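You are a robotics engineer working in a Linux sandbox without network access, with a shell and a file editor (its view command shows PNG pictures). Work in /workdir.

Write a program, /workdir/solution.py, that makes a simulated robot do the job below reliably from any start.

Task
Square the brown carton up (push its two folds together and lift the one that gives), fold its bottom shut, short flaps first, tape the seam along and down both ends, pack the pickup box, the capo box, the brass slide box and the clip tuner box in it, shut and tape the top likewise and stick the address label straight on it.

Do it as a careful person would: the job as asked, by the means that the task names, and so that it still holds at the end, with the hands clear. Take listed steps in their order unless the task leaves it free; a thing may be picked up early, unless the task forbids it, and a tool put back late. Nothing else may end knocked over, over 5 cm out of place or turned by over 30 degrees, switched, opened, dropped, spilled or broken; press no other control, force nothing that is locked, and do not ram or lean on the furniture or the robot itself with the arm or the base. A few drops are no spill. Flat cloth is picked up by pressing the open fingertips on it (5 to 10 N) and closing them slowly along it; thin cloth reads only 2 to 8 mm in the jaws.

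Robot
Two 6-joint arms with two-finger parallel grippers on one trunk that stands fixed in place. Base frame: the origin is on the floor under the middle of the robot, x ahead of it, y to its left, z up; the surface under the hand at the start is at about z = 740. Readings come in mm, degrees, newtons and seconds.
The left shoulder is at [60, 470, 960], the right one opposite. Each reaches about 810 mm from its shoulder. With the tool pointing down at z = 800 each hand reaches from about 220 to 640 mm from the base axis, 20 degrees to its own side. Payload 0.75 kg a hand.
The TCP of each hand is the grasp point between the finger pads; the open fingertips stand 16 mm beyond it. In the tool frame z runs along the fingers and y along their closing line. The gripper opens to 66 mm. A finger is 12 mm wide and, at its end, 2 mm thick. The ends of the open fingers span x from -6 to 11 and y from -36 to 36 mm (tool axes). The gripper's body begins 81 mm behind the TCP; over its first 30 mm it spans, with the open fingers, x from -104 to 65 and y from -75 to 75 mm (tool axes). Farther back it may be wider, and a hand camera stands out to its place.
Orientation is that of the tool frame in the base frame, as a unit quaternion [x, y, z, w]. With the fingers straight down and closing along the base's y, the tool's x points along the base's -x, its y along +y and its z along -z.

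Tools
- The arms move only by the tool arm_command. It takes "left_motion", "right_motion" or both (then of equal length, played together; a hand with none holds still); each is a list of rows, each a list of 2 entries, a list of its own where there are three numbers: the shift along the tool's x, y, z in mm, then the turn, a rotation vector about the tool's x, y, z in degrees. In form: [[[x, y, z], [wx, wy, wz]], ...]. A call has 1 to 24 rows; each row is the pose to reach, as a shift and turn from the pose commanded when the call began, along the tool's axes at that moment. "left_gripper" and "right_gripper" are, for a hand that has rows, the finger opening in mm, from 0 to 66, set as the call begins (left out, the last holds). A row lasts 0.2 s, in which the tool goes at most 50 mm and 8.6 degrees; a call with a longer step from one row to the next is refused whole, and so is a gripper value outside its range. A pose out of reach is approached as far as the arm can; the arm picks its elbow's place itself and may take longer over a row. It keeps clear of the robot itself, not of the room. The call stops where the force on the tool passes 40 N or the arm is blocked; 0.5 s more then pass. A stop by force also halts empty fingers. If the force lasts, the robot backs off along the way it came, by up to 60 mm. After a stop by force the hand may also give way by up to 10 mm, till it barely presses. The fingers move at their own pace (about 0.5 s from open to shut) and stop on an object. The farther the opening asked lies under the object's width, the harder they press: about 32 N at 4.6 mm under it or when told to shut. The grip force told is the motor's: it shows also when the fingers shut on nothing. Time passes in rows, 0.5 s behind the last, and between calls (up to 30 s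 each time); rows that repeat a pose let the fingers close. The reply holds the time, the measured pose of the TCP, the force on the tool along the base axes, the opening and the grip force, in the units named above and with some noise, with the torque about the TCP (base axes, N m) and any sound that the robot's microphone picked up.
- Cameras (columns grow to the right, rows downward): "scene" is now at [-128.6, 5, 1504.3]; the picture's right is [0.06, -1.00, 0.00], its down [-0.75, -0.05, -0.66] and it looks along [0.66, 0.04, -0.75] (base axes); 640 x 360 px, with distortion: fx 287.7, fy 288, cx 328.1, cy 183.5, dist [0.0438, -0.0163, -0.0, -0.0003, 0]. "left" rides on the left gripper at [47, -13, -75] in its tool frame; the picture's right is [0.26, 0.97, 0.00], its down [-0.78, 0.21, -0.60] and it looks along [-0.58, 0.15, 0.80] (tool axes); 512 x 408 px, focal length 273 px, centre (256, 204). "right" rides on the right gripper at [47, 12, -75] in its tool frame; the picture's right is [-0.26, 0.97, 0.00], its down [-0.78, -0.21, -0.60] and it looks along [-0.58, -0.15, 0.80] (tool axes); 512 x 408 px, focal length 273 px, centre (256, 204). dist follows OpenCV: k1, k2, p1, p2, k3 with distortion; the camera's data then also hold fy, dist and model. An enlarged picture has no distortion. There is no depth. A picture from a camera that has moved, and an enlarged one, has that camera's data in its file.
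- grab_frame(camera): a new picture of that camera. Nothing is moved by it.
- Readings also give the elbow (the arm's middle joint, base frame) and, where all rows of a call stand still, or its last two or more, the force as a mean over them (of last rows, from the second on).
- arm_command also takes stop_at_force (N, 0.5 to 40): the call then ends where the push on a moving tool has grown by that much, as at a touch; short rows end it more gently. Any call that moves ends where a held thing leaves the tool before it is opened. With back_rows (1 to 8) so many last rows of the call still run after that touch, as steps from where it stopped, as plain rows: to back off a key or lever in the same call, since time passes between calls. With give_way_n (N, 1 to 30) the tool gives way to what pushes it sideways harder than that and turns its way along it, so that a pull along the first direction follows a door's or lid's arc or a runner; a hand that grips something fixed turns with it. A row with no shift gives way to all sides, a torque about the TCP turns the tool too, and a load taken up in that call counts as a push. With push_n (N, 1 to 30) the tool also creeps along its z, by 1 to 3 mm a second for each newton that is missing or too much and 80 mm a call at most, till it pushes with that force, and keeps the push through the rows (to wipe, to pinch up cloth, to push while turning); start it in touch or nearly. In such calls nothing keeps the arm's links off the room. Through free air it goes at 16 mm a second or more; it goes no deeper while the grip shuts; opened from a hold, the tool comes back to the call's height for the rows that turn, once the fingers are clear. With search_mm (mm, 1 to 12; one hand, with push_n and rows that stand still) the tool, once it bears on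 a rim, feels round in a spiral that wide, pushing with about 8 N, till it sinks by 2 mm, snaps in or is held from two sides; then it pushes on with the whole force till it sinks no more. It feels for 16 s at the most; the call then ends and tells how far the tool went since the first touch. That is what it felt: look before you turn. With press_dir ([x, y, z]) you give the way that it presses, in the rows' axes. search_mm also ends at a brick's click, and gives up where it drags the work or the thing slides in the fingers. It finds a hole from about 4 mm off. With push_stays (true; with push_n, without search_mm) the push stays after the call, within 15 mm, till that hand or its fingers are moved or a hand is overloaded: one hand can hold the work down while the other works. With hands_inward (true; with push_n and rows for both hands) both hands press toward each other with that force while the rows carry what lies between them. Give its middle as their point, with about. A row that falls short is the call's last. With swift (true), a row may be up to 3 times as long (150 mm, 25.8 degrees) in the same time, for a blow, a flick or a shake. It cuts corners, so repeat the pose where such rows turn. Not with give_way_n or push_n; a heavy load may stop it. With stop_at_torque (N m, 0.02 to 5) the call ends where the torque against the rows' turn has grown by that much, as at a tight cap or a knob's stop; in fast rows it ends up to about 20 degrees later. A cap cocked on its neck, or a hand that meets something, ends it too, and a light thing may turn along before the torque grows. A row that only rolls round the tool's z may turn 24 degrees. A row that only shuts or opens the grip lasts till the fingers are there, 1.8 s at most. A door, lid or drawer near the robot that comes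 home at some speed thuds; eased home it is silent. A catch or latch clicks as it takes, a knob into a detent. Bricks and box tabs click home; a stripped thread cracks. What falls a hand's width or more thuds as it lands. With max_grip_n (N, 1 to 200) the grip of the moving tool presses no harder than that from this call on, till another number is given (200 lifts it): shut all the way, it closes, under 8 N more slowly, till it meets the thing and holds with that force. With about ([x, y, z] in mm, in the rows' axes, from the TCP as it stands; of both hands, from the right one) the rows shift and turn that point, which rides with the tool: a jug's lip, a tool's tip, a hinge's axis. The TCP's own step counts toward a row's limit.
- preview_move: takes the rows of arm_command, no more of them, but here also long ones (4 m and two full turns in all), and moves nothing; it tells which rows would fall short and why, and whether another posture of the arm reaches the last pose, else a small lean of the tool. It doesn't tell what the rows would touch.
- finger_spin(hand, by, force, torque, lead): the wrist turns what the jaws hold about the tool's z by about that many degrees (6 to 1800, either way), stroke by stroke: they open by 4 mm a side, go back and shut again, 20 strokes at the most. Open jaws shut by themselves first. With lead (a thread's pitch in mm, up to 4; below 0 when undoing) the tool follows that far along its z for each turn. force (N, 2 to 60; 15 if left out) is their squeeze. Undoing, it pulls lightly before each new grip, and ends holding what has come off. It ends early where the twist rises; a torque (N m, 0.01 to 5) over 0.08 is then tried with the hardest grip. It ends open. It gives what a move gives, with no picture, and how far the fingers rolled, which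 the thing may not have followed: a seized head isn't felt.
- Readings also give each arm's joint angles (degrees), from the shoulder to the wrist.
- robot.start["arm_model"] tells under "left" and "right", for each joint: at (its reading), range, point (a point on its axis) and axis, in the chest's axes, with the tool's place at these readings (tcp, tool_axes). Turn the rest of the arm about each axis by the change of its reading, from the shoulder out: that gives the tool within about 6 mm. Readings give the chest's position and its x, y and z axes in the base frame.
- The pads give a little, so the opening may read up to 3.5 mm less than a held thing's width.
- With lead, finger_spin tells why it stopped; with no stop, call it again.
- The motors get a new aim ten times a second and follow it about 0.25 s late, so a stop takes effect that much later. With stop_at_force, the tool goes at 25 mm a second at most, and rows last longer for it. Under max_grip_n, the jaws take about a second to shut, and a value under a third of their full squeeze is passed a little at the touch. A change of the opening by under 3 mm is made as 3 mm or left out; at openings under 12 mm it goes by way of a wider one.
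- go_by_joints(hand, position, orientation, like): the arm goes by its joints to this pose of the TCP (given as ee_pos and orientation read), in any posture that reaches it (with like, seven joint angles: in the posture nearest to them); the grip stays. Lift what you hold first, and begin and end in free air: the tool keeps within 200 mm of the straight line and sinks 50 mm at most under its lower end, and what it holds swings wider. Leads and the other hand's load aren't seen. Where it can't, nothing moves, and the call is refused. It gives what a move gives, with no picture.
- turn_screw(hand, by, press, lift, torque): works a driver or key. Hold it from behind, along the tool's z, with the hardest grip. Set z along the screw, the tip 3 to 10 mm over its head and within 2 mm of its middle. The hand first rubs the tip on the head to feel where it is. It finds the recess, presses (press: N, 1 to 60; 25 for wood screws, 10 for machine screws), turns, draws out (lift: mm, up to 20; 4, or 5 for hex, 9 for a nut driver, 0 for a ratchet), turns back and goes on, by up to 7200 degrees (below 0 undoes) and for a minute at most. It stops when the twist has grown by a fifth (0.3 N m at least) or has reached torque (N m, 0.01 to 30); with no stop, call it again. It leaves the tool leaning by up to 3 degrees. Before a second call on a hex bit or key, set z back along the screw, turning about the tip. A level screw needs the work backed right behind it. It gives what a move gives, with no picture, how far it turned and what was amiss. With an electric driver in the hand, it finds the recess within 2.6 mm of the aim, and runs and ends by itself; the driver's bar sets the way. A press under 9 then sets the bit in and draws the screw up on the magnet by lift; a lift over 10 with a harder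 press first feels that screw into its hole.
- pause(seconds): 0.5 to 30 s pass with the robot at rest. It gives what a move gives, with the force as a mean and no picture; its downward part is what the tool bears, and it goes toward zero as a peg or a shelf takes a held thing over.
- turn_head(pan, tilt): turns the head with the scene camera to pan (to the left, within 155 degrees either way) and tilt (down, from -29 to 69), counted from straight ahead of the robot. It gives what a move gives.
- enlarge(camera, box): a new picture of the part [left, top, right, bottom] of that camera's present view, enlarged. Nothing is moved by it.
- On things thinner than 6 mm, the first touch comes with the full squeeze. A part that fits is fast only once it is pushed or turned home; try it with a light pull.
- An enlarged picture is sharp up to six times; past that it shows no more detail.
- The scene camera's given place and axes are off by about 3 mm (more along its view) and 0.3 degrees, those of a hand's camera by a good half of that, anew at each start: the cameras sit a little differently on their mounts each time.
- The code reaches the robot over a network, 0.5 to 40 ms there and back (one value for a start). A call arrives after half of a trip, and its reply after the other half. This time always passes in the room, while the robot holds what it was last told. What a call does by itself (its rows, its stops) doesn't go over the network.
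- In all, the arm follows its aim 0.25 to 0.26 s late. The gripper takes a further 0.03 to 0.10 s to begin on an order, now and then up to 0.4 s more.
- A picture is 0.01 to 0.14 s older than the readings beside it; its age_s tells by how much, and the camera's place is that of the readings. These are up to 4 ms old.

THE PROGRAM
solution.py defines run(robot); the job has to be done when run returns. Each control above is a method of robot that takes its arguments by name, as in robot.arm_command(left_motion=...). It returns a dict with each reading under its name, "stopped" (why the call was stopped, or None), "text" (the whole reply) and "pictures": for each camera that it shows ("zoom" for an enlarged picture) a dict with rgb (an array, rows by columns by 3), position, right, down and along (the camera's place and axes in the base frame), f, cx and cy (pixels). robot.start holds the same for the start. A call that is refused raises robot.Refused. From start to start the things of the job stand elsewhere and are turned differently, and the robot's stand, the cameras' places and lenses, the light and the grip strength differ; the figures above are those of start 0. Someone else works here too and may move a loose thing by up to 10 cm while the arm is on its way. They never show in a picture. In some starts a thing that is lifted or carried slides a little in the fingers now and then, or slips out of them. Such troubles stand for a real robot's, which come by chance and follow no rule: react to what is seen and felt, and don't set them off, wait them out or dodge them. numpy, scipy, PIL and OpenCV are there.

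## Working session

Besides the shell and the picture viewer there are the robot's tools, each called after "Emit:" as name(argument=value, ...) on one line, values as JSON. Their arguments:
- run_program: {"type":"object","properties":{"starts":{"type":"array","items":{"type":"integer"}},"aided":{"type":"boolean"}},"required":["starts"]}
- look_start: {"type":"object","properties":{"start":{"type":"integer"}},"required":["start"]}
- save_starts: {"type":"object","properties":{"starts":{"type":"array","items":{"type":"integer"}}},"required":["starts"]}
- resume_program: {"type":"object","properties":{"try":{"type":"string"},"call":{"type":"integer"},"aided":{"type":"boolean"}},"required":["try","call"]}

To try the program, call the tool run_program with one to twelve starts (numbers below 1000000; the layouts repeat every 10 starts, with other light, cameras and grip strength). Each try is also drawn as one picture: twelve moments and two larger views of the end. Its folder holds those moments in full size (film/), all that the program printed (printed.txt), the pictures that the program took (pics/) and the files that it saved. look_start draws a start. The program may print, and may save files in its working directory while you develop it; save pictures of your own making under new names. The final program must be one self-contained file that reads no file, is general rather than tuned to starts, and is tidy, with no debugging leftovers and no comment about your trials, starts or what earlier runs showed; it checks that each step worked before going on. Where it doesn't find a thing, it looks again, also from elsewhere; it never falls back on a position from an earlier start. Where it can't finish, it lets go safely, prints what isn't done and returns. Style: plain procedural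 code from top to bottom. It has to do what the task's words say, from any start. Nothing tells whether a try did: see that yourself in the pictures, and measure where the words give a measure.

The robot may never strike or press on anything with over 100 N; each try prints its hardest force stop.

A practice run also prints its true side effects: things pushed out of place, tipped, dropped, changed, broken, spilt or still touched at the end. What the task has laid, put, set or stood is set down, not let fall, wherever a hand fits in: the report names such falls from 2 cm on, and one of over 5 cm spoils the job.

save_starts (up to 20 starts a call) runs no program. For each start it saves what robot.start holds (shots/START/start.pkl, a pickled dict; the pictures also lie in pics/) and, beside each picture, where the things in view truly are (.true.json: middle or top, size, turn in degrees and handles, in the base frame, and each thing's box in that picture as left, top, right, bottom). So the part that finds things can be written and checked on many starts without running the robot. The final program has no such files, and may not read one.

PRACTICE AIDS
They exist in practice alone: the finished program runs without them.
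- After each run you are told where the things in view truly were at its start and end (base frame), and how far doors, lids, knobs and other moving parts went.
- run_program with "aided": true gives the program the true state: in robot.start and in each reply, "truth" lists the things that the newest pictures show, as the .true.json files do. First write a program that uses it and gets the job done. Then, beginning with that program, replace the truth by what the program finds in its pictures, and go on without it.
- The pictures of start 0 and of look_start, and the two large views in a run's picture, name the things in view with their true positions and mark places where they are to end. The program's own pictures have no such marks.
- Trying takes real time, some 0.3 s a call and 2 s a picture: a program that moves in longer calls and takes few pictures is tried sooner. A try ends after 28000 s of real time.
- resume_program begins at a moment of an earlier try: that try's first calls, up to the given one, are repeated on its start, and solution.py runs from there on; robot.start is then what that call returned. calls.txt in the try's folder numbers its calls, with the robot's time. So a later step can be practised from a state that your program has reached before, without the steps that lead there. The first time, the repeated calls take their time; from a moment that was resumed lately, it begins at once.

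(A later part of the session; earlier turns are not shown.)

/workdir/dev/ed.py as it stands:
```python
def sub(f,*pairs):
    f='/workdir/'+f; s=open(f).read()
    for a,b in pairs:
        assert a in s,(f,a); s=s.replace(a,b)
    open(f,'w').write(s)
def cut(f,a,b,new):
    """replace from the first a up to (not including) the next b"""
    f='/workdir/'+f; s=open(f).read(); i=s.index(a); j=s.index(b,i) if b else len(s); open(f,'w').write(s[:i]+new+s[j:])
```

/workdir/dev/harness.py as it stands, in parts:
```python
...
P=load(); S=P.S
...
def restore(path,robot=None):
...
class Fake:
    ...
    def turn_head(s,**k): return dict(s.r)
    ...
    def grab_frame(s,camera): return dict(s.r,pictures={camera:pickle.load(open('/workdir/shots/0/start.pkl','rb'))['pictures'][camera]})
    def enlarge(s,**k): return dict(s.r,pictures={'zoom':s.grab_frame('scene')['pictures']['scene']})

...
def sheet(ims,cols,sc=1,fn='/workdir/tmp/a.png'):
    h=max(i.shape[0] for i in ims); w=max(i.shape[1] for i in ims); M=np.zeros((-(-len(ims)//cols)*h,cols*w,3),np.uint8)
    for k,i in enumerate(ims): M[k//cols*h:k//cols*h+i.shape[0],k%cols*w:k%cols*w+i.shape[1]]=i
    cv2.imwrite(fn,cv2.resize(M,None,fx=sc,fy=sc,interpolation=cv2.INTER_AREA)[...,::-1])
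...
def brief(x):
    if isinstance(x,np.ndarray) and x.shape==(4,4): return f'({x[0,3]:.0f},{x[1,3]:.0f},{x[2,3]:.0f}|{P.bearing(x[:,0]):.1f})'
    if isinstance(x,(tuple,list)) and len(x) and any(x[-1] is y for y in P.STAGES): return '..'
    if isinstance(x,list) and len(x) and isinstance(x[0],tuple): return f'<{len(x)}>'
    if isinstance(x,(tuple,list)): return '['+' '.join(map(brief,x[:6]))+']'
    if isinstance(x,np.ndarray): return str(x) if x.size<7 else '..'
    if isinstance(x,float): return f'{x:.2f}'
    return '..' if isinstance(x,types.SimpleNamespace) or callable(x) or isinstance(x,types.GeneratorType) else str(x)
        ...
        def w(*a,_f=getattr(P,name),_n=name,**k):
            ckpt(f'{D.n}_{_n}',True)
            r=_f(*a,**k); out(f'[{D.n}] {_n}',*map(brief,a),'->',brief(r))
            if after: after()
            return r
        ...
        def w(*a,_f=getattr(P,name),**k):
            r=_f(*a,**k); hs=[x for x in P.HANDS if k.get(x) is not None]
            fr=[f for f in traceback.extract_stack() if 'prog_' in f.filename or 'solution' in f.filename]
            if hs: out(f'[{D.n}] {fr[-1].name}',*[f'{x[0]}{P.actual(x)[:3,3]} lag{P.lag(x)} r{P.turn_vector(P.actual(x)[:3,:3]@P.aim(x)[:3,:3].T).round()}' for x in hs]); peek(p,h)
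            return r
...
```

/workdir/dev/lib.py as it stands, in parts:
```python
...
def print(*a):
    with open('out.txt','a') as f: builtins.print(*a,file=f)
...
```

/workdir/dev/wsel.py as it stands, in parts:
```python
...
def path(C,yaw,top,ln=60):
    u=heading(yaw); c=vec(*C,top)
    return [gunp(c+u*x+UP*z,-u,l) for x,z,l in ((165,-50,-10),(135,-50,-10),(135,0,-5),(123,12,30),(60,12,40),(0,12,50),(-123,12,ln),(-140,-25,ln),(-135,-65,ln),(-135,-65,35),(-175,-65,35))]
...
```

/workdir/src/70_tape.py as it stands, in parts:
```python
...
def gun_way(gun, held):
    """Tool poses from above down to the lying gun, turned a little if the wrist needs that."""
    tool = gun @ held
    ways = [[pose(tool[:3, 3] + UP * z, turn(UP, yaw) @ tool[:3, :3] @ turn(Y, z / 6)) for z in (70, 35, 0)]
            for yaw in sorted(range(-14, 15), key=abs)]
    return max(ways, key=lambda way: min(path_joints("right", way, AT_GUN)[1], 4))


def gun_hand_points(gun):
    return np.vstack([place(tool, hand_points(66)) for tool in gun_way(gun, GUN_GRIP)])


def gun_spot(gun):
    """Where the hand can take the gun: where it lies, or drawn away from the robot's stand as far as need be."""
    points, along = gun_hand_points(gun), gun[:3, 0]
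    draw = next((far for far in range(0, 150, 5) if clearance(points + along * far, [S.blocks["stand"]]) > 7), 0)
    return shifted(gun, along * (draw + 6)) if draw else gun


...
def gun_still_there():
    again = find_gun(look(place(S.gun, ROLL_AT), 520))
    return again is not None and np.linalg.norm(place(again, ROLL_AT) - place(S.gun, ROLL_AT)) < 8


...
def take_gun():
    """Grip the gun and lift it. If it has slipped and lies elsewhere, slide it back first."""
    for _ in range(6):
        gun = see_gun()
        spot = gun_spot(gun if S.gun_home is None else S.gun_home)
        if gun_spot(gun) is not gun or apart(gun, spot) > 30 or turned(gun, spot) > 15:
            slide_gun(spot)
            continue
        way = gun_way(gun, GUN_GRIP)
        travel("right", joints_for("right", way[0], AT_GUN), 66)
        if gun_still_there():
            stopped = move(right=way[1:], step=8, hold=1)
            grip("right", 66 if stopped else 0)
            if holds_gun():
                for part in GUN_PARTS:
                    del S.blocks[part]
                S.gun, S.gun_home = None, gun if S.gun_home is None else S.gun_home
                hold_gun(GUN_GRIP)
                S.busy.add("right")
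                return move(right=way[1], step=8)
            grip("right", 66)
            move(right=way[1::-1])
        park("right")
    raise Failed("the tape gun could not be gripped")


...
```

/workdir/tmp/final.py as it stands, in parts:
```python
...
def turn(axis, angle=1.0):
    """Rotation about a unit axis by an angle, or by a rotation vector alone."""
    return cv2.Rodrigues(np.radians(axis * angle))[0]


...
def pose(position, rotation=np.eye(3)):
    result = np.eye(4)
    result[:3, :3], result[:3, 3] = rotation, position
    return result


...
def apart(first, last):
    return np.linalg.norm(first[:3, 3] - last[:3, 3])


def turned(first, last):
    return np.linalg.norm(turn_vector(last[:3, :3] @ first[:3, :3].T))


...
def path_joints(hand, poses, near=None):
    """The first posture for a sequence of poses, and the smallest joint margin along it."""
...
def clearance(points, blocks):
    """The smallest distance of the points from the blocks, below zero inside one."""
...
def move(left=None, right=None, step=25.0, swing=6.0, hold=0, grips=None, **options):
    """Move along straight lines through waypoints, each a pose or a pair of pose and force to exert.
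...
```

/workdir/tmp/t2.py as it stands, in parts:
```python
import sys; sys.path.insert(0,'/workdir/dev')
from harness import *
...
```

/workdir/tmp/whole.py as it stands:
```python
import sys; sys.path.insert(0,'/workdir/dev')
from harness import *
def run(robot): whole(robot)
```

Emit:
resume_program(try="131_start401", call=552, aided=true)

```text
start 401: the program ran to its end; ended at 1169 s after 3 calls; force stops 1, the hardest at 40 N; side effects: parcel back top is still touched; parcel front top is still touched; picture: runs/133_start401/film.png
truly, at the start (base frame, mm): pickup box middle [364.0, 333.0, 758.0], turned -177.0 degrees; brown carton inside top [355.0, 149.0, 828.0], turned -119.0 degrees; capo box middle [449.0, -220.0, 753.0], turned 6.0 degrees; brass slide box middle [233.0, 295.0, 757.0], turned -11.0 degrees; clip tuner box middle [233.0, -230.0, 755.0], turned -13.0 degrees; address label middle [399.0, 472.0, 815.0], turned -66.0 degrees; brown carton back wall middle [313.0, -21.0, 752.0], turned to 178.0 degrees (shut 90.0, open 0.0); brown carton back bottom flap middle [231.0, 23.0, 752.0], turned to 0.0 degrees (shut 90.0, open 0.0); brown carton back top flap middle [395.0, -66.0, 752.0], turned to 0.0 degrees (shut 90.0, open 0.0); brown carton front bottom flap middle [312.0, 173.0, 742.0], turned to 0.0 degrees (shut 90.0, open 0.0); brown carton left wall middle [411.0, 159.0, 749.0], turned to 2.0 degrees (shut 90.0, open 0.0); brown carton left bottom flap middle [332.0, 202.0, 749.0], turned to 0.0 degrees (shut 90.0, open 0.0); brown carton front top flap middle [477.0, 83.0, 742.0], turned to 0.0 degrees (shut 90.0, open 0.0); brown carton left top flap middle [490.0, 116.0, 749.0], turned to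 0.0 degrees (shut 90.0, open 0.0); label feeder middle [423.0, 483.0, 777.0], turned -66.0 degrees; carton leaflet middle [708.0, 25.0, 873.0], turned -88.0 degrees
truly, at the end (base frame, mm): brown carton left top flap middle [329.0, -16.0, 839.0], turned to 89.5 degrees (shut 90.0, open 0.0); red tape gun middle [424.0, -395.0, 769.0], turned -11.0 degrees; brown carton front top flap middle [418.0, -26.0, 846.0], turned to 86.0 degrees (shut 90.0, open 0.0); brown carton back top flap middle [367.0, -98.0, 846.0], turned to 86.1 degrees (shut 90.0, open 0.0); brown carton left wall middle [294.0, 9.0, 792.0], turned to 89.5 degrees (shut 90.0, open 0.0); brown carton back wall middle [342.0, -133.0, 792.0], turned to 90.5 degrees (shut 90.0, open 0.0); brown carton right top flap middle [456.0, -109.0, 839.0], turned to 89.5 degrees (shut 90.0, open 0.0); brown carton right wall middle [491.0, -134.0, 792.0], turned to 89.5 degrees (shut 90.0, open 0.0); carton leaflet middle [708.0, 25.0, 873.0], turned -88.0 degrees
truly, parts that move: brown carton back wall turns from 90 (shut) to 0 (open) degrees: 178 at the start, 90.5 to 178 on the way, 90.5 at the end; brown carton back bottom flap turns from 90 (shut) to 0 (open) degrees: 0 at the start, 0 to 0 on the way, 0 at the end; brown carton back top flap turns from 90 (shut) to 0 (open) degrees: 0 at the start, 0 to 87.8 on the way, 86.1 at the end; brown carton front bottom flap turns from 90 (shut) to 0 (open) degrees: 0 at the start, 0 to 0 on the way, 0 at the end; brown carton left wall turns from 90 (shut) to 0 (open) degrees: 2 at the start, 2 to 89.5 on the way, 89.5 at the end; brown carton left bottom flap turns from 90 (shut) to 0 (open) degrees: 0 at the start, 0 to 0 on the way, 0 at the end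; brown carton front top flap turns from 90 (shut) to 0 (open) degrees: 0 at the start, 0 to 87.7 on the way, 86 at the end; brown carton left top flap turns from 90 (shut) to 0 (open) degrees: 0 at the start, 0 to 89.6 on the way, 89.5 at the end
time_s: 1165.7
left_ee_pos: [351.8, -9.5, 866.1]
left_orientation: [0.218, 0.899, -0.13, 0.356]
left_force: [-1.2, 0.4, 3.6]
left_mean force: [-0.58, 0.83, 3.41]
left_ft_torque: [-0.02, 0.01, 0.05]
left_finger_gap: 56.0
left_gripper_force: 0.2
left_joint angles: [66.4, 29.7, 0.0, 97.8, -61.3, 25.6, 89.8]
left_elbow: [140.1, 286.1, 1191.0]
right_ee_pos: [392.0, -407.9, 800.4]
right_orientation: [0.932, -0.06, 0.356, 0.021]
right_force: [2.6, 0.5, -3.6]
right_mean force: [3.3, 1.17, -3.94]
right_ft_torque: [0.02, -0.12, -0.02]
right_finger_gap: 65.9
right_gripper_force: 0.0
right_joint angles: [21.4, 13.9, 0.0, 149.7, -138.0, 28.3, -16.2]
right_elbow: [181.1, -422.8, 1237.1]
right joints allow a turn about the tool's z of: [190.0, -160.0]
chest position: [0.0, 0.1, 959.9]
chest axes: [[1.0, 0.0, 0.0001], [0.0, 1.0, 0.0], [-0.0001, 0.0, 1.0]]
head pan, tilt: [-0.1, 45.1]
stops so far: 1, th
[{'name': 'red tape gun', 'centre': [424.0, -395.0, 769.0], 'size': [307.0, 125.0, 58.0], 'yaw': -11.0, 'tilt': 0, 'foot_top_z': [740.0, 798.0], 'handles': [[329.0, -393.0, 769.0]]}]
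```

Emit:
resume_program(try="131_start401", call=554, aided=true)

```text
start 401: the program ran to its end; ended at 1171 s after 3 calls; force stops 1, the hardest at 40 N; side effects: parcel back top is still touched; parcel front top is still touched; picture: runs/134_start401/film.png
truly, at the start (base frame, mm): pickup box middle [364.0, 333.0, 758.0], turned -177.0 degrees; brown carton inside top [355.0, 149.0, 828.0], turned -119.0 degrees; capo box middle [449.0, -220.0, 753.0], turned 6.0 degrees; brass slide box middle [233.0, 295.0, 757.0], turned -11.0 degrees; clip tuner box middle [233.0, -230.0, 755.0], turned -13.0 degrees; address label middle [399.0, 472.0, 815.0], turned -66.0 degrees; brown carton back wall middle [313.0, -21.0, 752.0], turned to 178.0 degrees (shut 90.0, open 0.0); brown carton back bottom flap middle [231.0, 23.0, 752.0], turned to 0.0 degrees (shut 90.0, open 0.0); brown carton back top flap middle [395.0, -66.0, 752.0], turned to 0.0 degrees (shut 90.0, open 0.0); brown carton front bottom flap middle [312.0, 173.0, 742.0], turned to 0.0 degrees (shut 90.0, open 0.0); brown carton left wall middle [411.0, 159.0, 749.0], turned to 2.0 degrees (shut 90.0, open 0.0); brown carton left bottom flap middle [332.0, 202.0, 749.0], turned to 0.0 degrees (shut 90.0, open 0.0); brown carton front top flap middle [477.0, 83.0, 742.0], turned to 0.0 degrees (shut 90.0, open 0.0); brown carton left top flap middle [490.0, 116.0, 749.0], turned to 0.0 degrees (shut 90.0, open 0.0); label feeder middle [423.0, 483.0, 777.0], turned -66.0 degrees; carton leaflet middle [708.0, 25.0, 873.0], turned -88.0 degrees
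truly, at the end (base frame, mm): brown carton left top flap middle [329.0, -16.0, 840.0], turned to 89.5 degrees (shut 90.0, open 0.0); brown carton front top flap middle [418.0, -26.0, 846.0], turned to 85.4 degrees (shut 90.0, open 0.0); brown carton back top flap middle [367.0, -98.0, 846.0], turned to 85.5 degrees (shut 90.0, open 0.0); brown carton left wall middle [294.0, 9.0, 792.0], turned to 89.5 degrees (shut 90.0, open 0.0); red tape gun middle [424.0, -395.0, 769.0], turned -11.0 degrees; brown carton back wall middle [342.0, -133.0, 792.0], turned to 90.5 degrees (shut 90.0, open 0.0); brown carton right wall middle [491.0, -134.0, 792.0], turned to 89.5 degrees (shut 90.0, open 0.0); carton leaflet middle [708.0, 25.0, 873.0], turned -88.0 degrees
truly, parts that move: brown carton back wall turns from 90 (shut) to 0 (open) degrees: 178 at the start, 90.5 to 178 on the way, 90.5 at the end; brown carton back bottom flap turns from 90 (shut) to 0 (open) degrees: 0 at the start, 0 to 0 on the way, 0 at the end; brown carton back top flap turns from 90 (shut) to 0 (open) degrees: 0 at the start, 0 to 87.8 on the way, 85.5 at the end; brown carton front bottom flap turns from 90 (shut) to 0 (open) degrees: 0 at the start, 0 to 0 on the way, 0 at the end; brown carton left wall turns from 90 (shut) to 0 (open) degrees: 2 at the start, 2 to 89.5 on the way, 89.5 at the end; brown carton left bottom flap turns from 90 (shut) to 0 (open) degrees: 0 at the start, 0 to 0 on the way, 0 at the end; brown carton front top flap turns from 90 (shut) to 0 (open) degrees: 0 at the start, 0 to 87.7 on the way, 85.4 at the end; brown carton left top flap turns from 90 (shut) to 0 (open) degrees: 0 at the start, 0 to 89.6 on the way, 89.5 at the end
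time_s: 1168.1
left_ee_pos: [352.1, -9.8, 866.8]
left_orientation: [0.218, 0.899, -0.131, 0.356]
left_force: [-1.0, -0.1, 3.7]
left_ft_torque: [-0.01, -0.02, 0.04]
left_finger_gap: 56.0
left_gripper_force: 0.2
left_joint angles: [66.4, 29.7, 0.0, 97.7, -61.3, 25.6, 89.8]
left_elbow: [140.0, 285.9, 1190.9]
right_ee_pos: [367.4, -414.1, 841.0]
right_orientation: [0.915, -0.043, 0.4, 0.042]
right_force: [3.5, 1.3, -4.0]
right_ft_torque: [0.09, 0.08, 0.04]
right_finger_gap: 65.9
right_gripper_force: 0.0
right_joint angles: [25.8, 2.7, 0.0, 156.6, -128.2, 32.1, -25.6]
right_elbow: [126.0, -438.0, 1257.0]
right joints allow a turn about the tool's z of: [200.0, -150.0]
chest position: [0.0, 0.1, 959.9]
chest axes: [[1.0, 0.0, 0.0001], [0.0, 1.0, 0.0], [-0.0001, 0.0, 1.0]]
head pan, tilt: [-0.1, 45.1]
stops so far: 1, the hardest at 40 N
[{'name': 'red tape gun', 'centre': [424.0, -395.0, 769.0], 'size': [307.0, 125.0, 58.0], 'yaw': -11.0, 'tilt': 0, 'foot_top_z': [740.0, 798.0], 'handles': [[329.0, -393.0, 769.0]]}]
```

```bash
cd /workdir && cat > solution.py <<'E'
def run(robot):
    s=robot.start
    print([l for l in s['text'].split('\n') if l.startswith(('right_ee','right_ori','right_joint a','right_fo','stopped'))])
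    r=robot.enlarge(camera='scene',box=[380,150,580,262])
    print([t for t in r.get('truth',[]) if 'gun' in t['name']])
    robot.grab_frame(camera='right')
    robot.turn_head(pan=150,tilt=-25)
E
```

```text
(no output)
```

Emit:
resume_program(try="131_start401", call=550, aided=true)

```text
start 401: the program ran to its end; ended at 1164 s after 3 calls; force stops 0; side effects: parcel back top is still touched; parcel front top is still touched; picture: runs/135_start401/film.png
truly, at the start (base frame, mm): pickup box middle [364.0, 333.0, 758.0], turned -177.0 degrees; brown carton inside top [355.0, 149.0, 828.0], turned -119.0 degrees; capo box middle [449.0, -220.0, 753.0], turned 6.0 degrees; brass slide box middle [233.0, 295.0, 757.0], turned -11.0 degrees; clip tuner box middle [233.0, -230.0, 755.0], turned -13.0 degrees; address label middle [399.0, 472.0, 815.0], turned -66.0 degrees; brown carton back wall middle [313.0, -21.0, 752.0], turned to 178.0 degrees (shut 90.0, open 0.0); brown carton back bottom flap middle [231.0, 23.0, 752.0], turned to 0.0 degrees (shut 90.0, open 0.0); brown carton back top flap middle [395.0, -66.0, 752.0], turned to 0.0 degrees (shut 90.0, open 0.0); brown carton front bottom flap middle [312.0, 173.0, 742.0], turned to 0.0 degrees (shut 90.0, open 0.0); brown carton left wall middle [411.0, 159.0, 749.0], turned to 2.0 degrees (shut 90.0, open 0.0); brown carton left bottom flap middle [332.0, 202.0, 749.0], turned to 0.0 degrees (shut 90.0, open 0.0); brown carton front top flap middle [477.0, 83.0, 742.0], turned to 0.0 degrees (shut 90.0, open 0.0); brown carton left top flap middle [490.0, 116.0, 749.0], turned to 0.0 degrees (shut 90.0, open 0.0); label feeder middle [423.0, 483.0, 777.0],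 turned -66.0 degrees; carton leaflet middle [708.0, 25.0, 873.0], turned -88.0 degrees
truly, at the end (base frame, mm): pickup box middle [352.0, -37.0, 765.0], turned 143.0 degrees; address label middle [399.0, 472.0, 815.0], turned -66.0 degrees; brown carton left top flap middle [329.0, -16.0, 839.0], turned to 90.0 degrees (shut 90.0, open 0.0); brown carton front top flap middle [417.0, -27.0, 843.0], turned to 90.3 degrees (shut 90.0, open 0.0); brown carton back top flap middle [367.0, -98.0, 843.0], turned to 90.3 degrees (shut 90.0, open 0.0); brown carton left wall middle [294.0, 9.0, 792.0], turned to 89.5 degrees (shut 90.0, open 0.0); red tape gun middle [400.0, -399.0, 769.0], turned -9.0 degrees; brown carton left bottom flap middle [329.0, -16.0, 745.0], turned to 89.7 degrees (shut 90.0, open 0.0); brown carton back wall middle [342.0, -133.0, 792.0], turned to 90.5 degrees (shut 90.0, open 0.0); brown carton front bottom flap middle [417.0, -27.0, 742.0], turned to 90.0 degrees (shut 90.0, open 0.0); brown carton right top flap middle [456.0, -109.0, 839.0], turned to 90.0 degrees (shut 90.0, open 0.0); brown carton right wall middle [491.0, -134.0, 792.0], turned to 89.5 degrees (shut 90.0, open 0.0); carton leaflet middle [708.0, 25.0, 873.0], turned -88.0 degrees
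truly, parts that move: brown carton back wall turns from 90 (shut) to 0 (open) degrees: 178 at the start, 45 to 178 on the way, 90.5 at the end; brown carton back bottom flap turns from 90 (shut) to 0 (open) degrees: 0 at the start, -1.5 to 90.3 on the way, 90 at the end; brown carton back top flap turns from 90 (shut) to 0 (open) degrees: 0 at the start, -1.7 to 90.3 on the way, 90.3 at the end; brown carton front bottom flap turns from 90 (shut) to 0 (open) degrees: 0 at the start, 0 to 90.3 on the way, 90 at the end; brown carton left wall turns from 90 (shut) to 0 (open) degrees: 2 at the start, 2 to 135 on the way, 89.5 at the end; brown carton left bottom flap turns from 90 (shut) to 0 (open) degrees: 0 at the start, 0 to 119.3 on the way, 89.7 at the end; brown carton front top flap turns from 90 (shut) to 0 (open) degrees: 0 at the start, -2.6 to 90.3 on the way, 90.3 at the end; brown carton left top flap turns from 90 (shut) to 0 (open) degrees: 0 at the start, 0 to 106.4 on the way, 90 at the end
[]
[{'name': 'red tape gun', 'centre': [400.0, -399.0, 769.0], 'size': [307.0, 125.0, 58.0], 'yaw': -9.0, 'tilt': 0, 'foot_top_z': [740.0, 798.0], 'handles': [[305.0, -402.0, 769.0]]}]
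```

Emit:
resume_program(try="131_start401", call=562, aided=true)

```text
start 401: the program ran to its end; ended at 1191 s after 3 calls; force stops 1, the hardest at 40 N; side effects: parcel back top is still touched; parcel front top is still touched; picture: runs/136_start401/film.png
truly, at the start (base frame, mm): pickup box middle [364.0, 333.0, 758.0], turned -177.0 degrees; brown carton inside top [355.0, 149.0, 828.0], turned -119.0 degrees; capo box middle [449.0, -220.0, 753.0], turned 6.0 degrees; brass slide box middle [233.0, 295.0, 757.0], turned -11.0 degrees; clip tuner box middle [233.0, -230.0, 755.0], turned -13.0 degrees; address label middle [399.0, 472.0, 815.0], turned -66.0 degrees; brown carton back wall middle [313.0, -21.0, 752.0], turned to 178.0 degrees (shut 90.0, open 0.0); brown carton back bottom flap middle [231.0, 23.0, 752.0], turned to 0.0 degrees (shut 90.0, open 0.0); brown carton back top flap middle [395.0, -66.0, 752.0], turned to 0.0 degrees (shut 90.0, open 0.0); brown carton front bottom flap middle [312.0, 173.0, 742.0], turned to 0.0 degrees (shut 90.0, open 0.0); brown carton left wall middle [411.0, 159.0, 749.0], turned to 2.0 degrees (shut 90.0, open 0.0); brown carton left bottom flap middle [332.0, 202.0, 749.0], turned to 0.0 degrees (shut 90.0, open 0.0); brown carton front top flap middle [477.0, 83.0, 742.0], turned to 0.0 degrees (shut 90.0, open 0.0); brown carton left top flap middle [490.0, 116.0, 749.0], turned to 0.0 degrees (shut 90.0, open 0.0); label feeder middle [423.0, 483.0, 777.0], turned -66.0 degrees; carton leaflet middle [708.0, 25.0, 873.0], turned -88.0 degrees
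truly, at the end (base frame, mm): brown carton left top flap middle [329.0, -16.0, 840.0], turned to 89.4 degrees (shut 90.0, open 0.0); red tape gun middle [434.0, -393.0, 769.0], turned -12.0 degrees; brown carton front top flap middle [418.0, -26.0, 848.0], turned to 83.0 degrees (shut 90.0, open 0.0); brown carton back top flap middle [367.0, -98.0, 848.0], turned to 83.1 degrees (shut 90.0, open 0.0); brown carton left wall middle [294.0, 9.0, 792.0], turned to 89.5 degrees (shut 90.0, open 0.0); brown carton back wall middle [342.0, -133.0, 792.0], turned to 90.5 degrees (shut 90.0, open 0.0); brown carton right wall middle [491.0, -134.0, 792.0], turned to 89.5 degrees (shut 90.0, open 0.0); carton leaflet middle [708.0, 25.0, 873.0], turned -88.0 degrees
truly, parts that move: brown carton back wall turns from 90 (shut) to 0 (open) degrees: 178 at the start, 90.5 to 178 on the way, 90.5 at the end; brown carton back bottom flap turns from 90 (shut) to 0 (open) degrees: 0 at the start, 0 to 0 on the way, 0 at the end; brown carton back top flap turns from 90 (shut) to 0 (open) degrees: 0 at the start, 0 to 87.8 on the way, 83.1 at the end; brown carton front bottom flap turns from 90 (shut) to 0 (open) degrees: 0 at the start, 0 to 0 on the way, 0 at the end; brown carton left wall turns from 90 (shut) to 0 (open) degrees: 2 at the start, 2 to 89.5 on the way, 89.5 at the end; brown carton left bottom flap turns from 90 (shut) to 0 (open) degrees: 0 at the start, 0 to 0 on the way, 0 at the end; brown carton front top flap turns from 90 (shut) to 0 (open) degrees: 0 at the start, 0 to 87.7 on the way, 83 at the end; brown carton left top flap turns from 90 (shut) to 0 (open) degrees: 0 at the start, 0 to 89.6 on the way, 89.4 at the end
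['right_ee_pos: [392.3, -407.7, 771.3]', 'right_orientation: [0.95, -0.068, 0.304, 0.037]', 'right_force: [-5.1, 0.2, 3.9]', 'right_joint angles: [21.2, 19.4, 0.0, 145.6, -130.4, 24.2, -22.8]']
[{'name': 'red tape gun', 'centre': [434.0, -393.0, 769.0], 'size': [307.0, 125.0, 58.0], 'yaw': -12.0, 'tilt': 0, 'foot_top_z': [740.0, 798.0], 'handles': [[339.0, -390.0, 769.0]]}]
```

```bash
cd /workdir && cat > tmp/v.py <<'E'
import sys; sys.path.insert(0,'/workdir/dev')
from harness import *
from PIL import Image
ims=[]
for k in ('zoom','right'):
  for r in (135,132,136):
    f=sorted(glob.glob(f'runs/{r}_start401/pics/*_{k}.png'))[-1]
    im=np.array(Image.open(f).convert('RGB')); cv2.putText(im,str(r),(5,25),0,1,(255,255,0),2); ims.append(im)
sheet(ims,3,0.7)
E
python tmp/v.py
```

```text
(no output)
```

View /workdir/tmp/a.png

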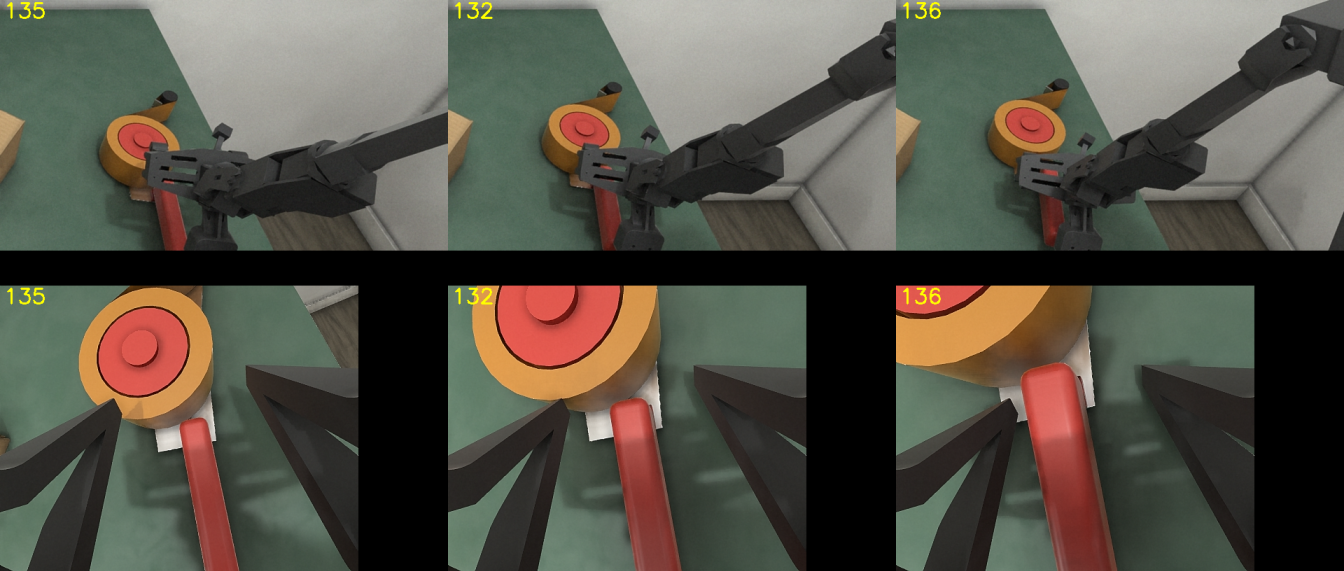

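```bash
cd /workdir && python - <<'E'
import sys; sys.path.insert(0,'dev')
from ed import *
sub('src/70_tape.py',('''    """Tool poses from above down to the lying gun, turned a little if the wrist needs that."""
    tool = gun @ held
    ways = [[pose(tool[:3, 3] + UP * z, turn(UP, yaw) @ tool[:3, :3] @ turn(Y, z / 6)) for z in (70, 35, 0)]
            for yaw in sorted(range(-14, 15), key=abs)]
''','''    """Tool poses that come down behind the tape roll to the lying gun, turned a little if the wrist needs that."""
    tool = gun @ held
    ways = [[pose(tool[:3, 3] + UP * z - gun[:3, 0] * back, turn(UP, yaw) @ tool[:3, :3] @ turn(Y, z / 6))
             for z, back in ((70, 10), (35, 11), (0, 0))] for yaw in sorted(range(-14, 15), key=abs)]
'''),
('''        if gun_still_there():
            stopped = move(right=way[1:], step=8, hold=1)
''','''        if gun_still_there():
            S.gun_home = gun if S.gun_home is None else S.gun_home
            stopped = move(right=way[1:], step=8, hold=1)
'''),
('''                S.gun, S.gun_home = None, gun if S.gun_home is None else S.gun_home
''','''                S.gun = None
'''))
E
cp tmp/whole.py solution.py; python - <<'E'
import sys; sys.path.insert(0,'/workdir/dev')
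from harness import *
for n in range(320,330):
    f=sorted(glob.glob(f'/workdir/runs/124_start{n}/ck_*take_gun.pkl'))[0]; restore(f.split('runs/')[1])
    g=S.gun; s=P.gun_spot(g); w=P.gun_way(s,P.GUN_GRIP)
    print(n,brief(g),'draw',round(P.apart(g,s)),'margin',round(P.path_joints('right',w,P.AT_GUN)[1],1),'yaw',round(P.turned(w[2],s@P.GUN_GRIP)),'room',round(P.clearance(P.gun_hand_points(s),[S.blocks['stand']])))
E
```

```text
320 (663,-482,769|4.5) draw 0 margin 4.1 yaw 5 room 125
321 (525,-465,769|-8.4) draw 21 margin 20.3 yaw 0 room 16
322 (666,-553,769|-3.1) draw 0 margin 5.4 yaw 3 room 134
323 (605,-379,769|9.9) draw 0 margin 9.5 yaw 0 room 66
324 (647,-388,769|22.4) draw 0 margin 8.2 yaw 0 room 117
325 (662,-385,769|9.5) draw 0 margin 4.2 yaw 5 room 123
326 (666,-401,769|1.9) draw 0 margin 4.8 yaw 0 room 130
327 (566,-379,769|10.6) draw 0 margin 9.7 yaw 0 room 27
328 (510,-384,769|9.4) draw 46 margin 17.5 yaw 0 room 16
329 (671,-376,769|25.0) draw 0 margin 9.5 yaw 0 room 146
```

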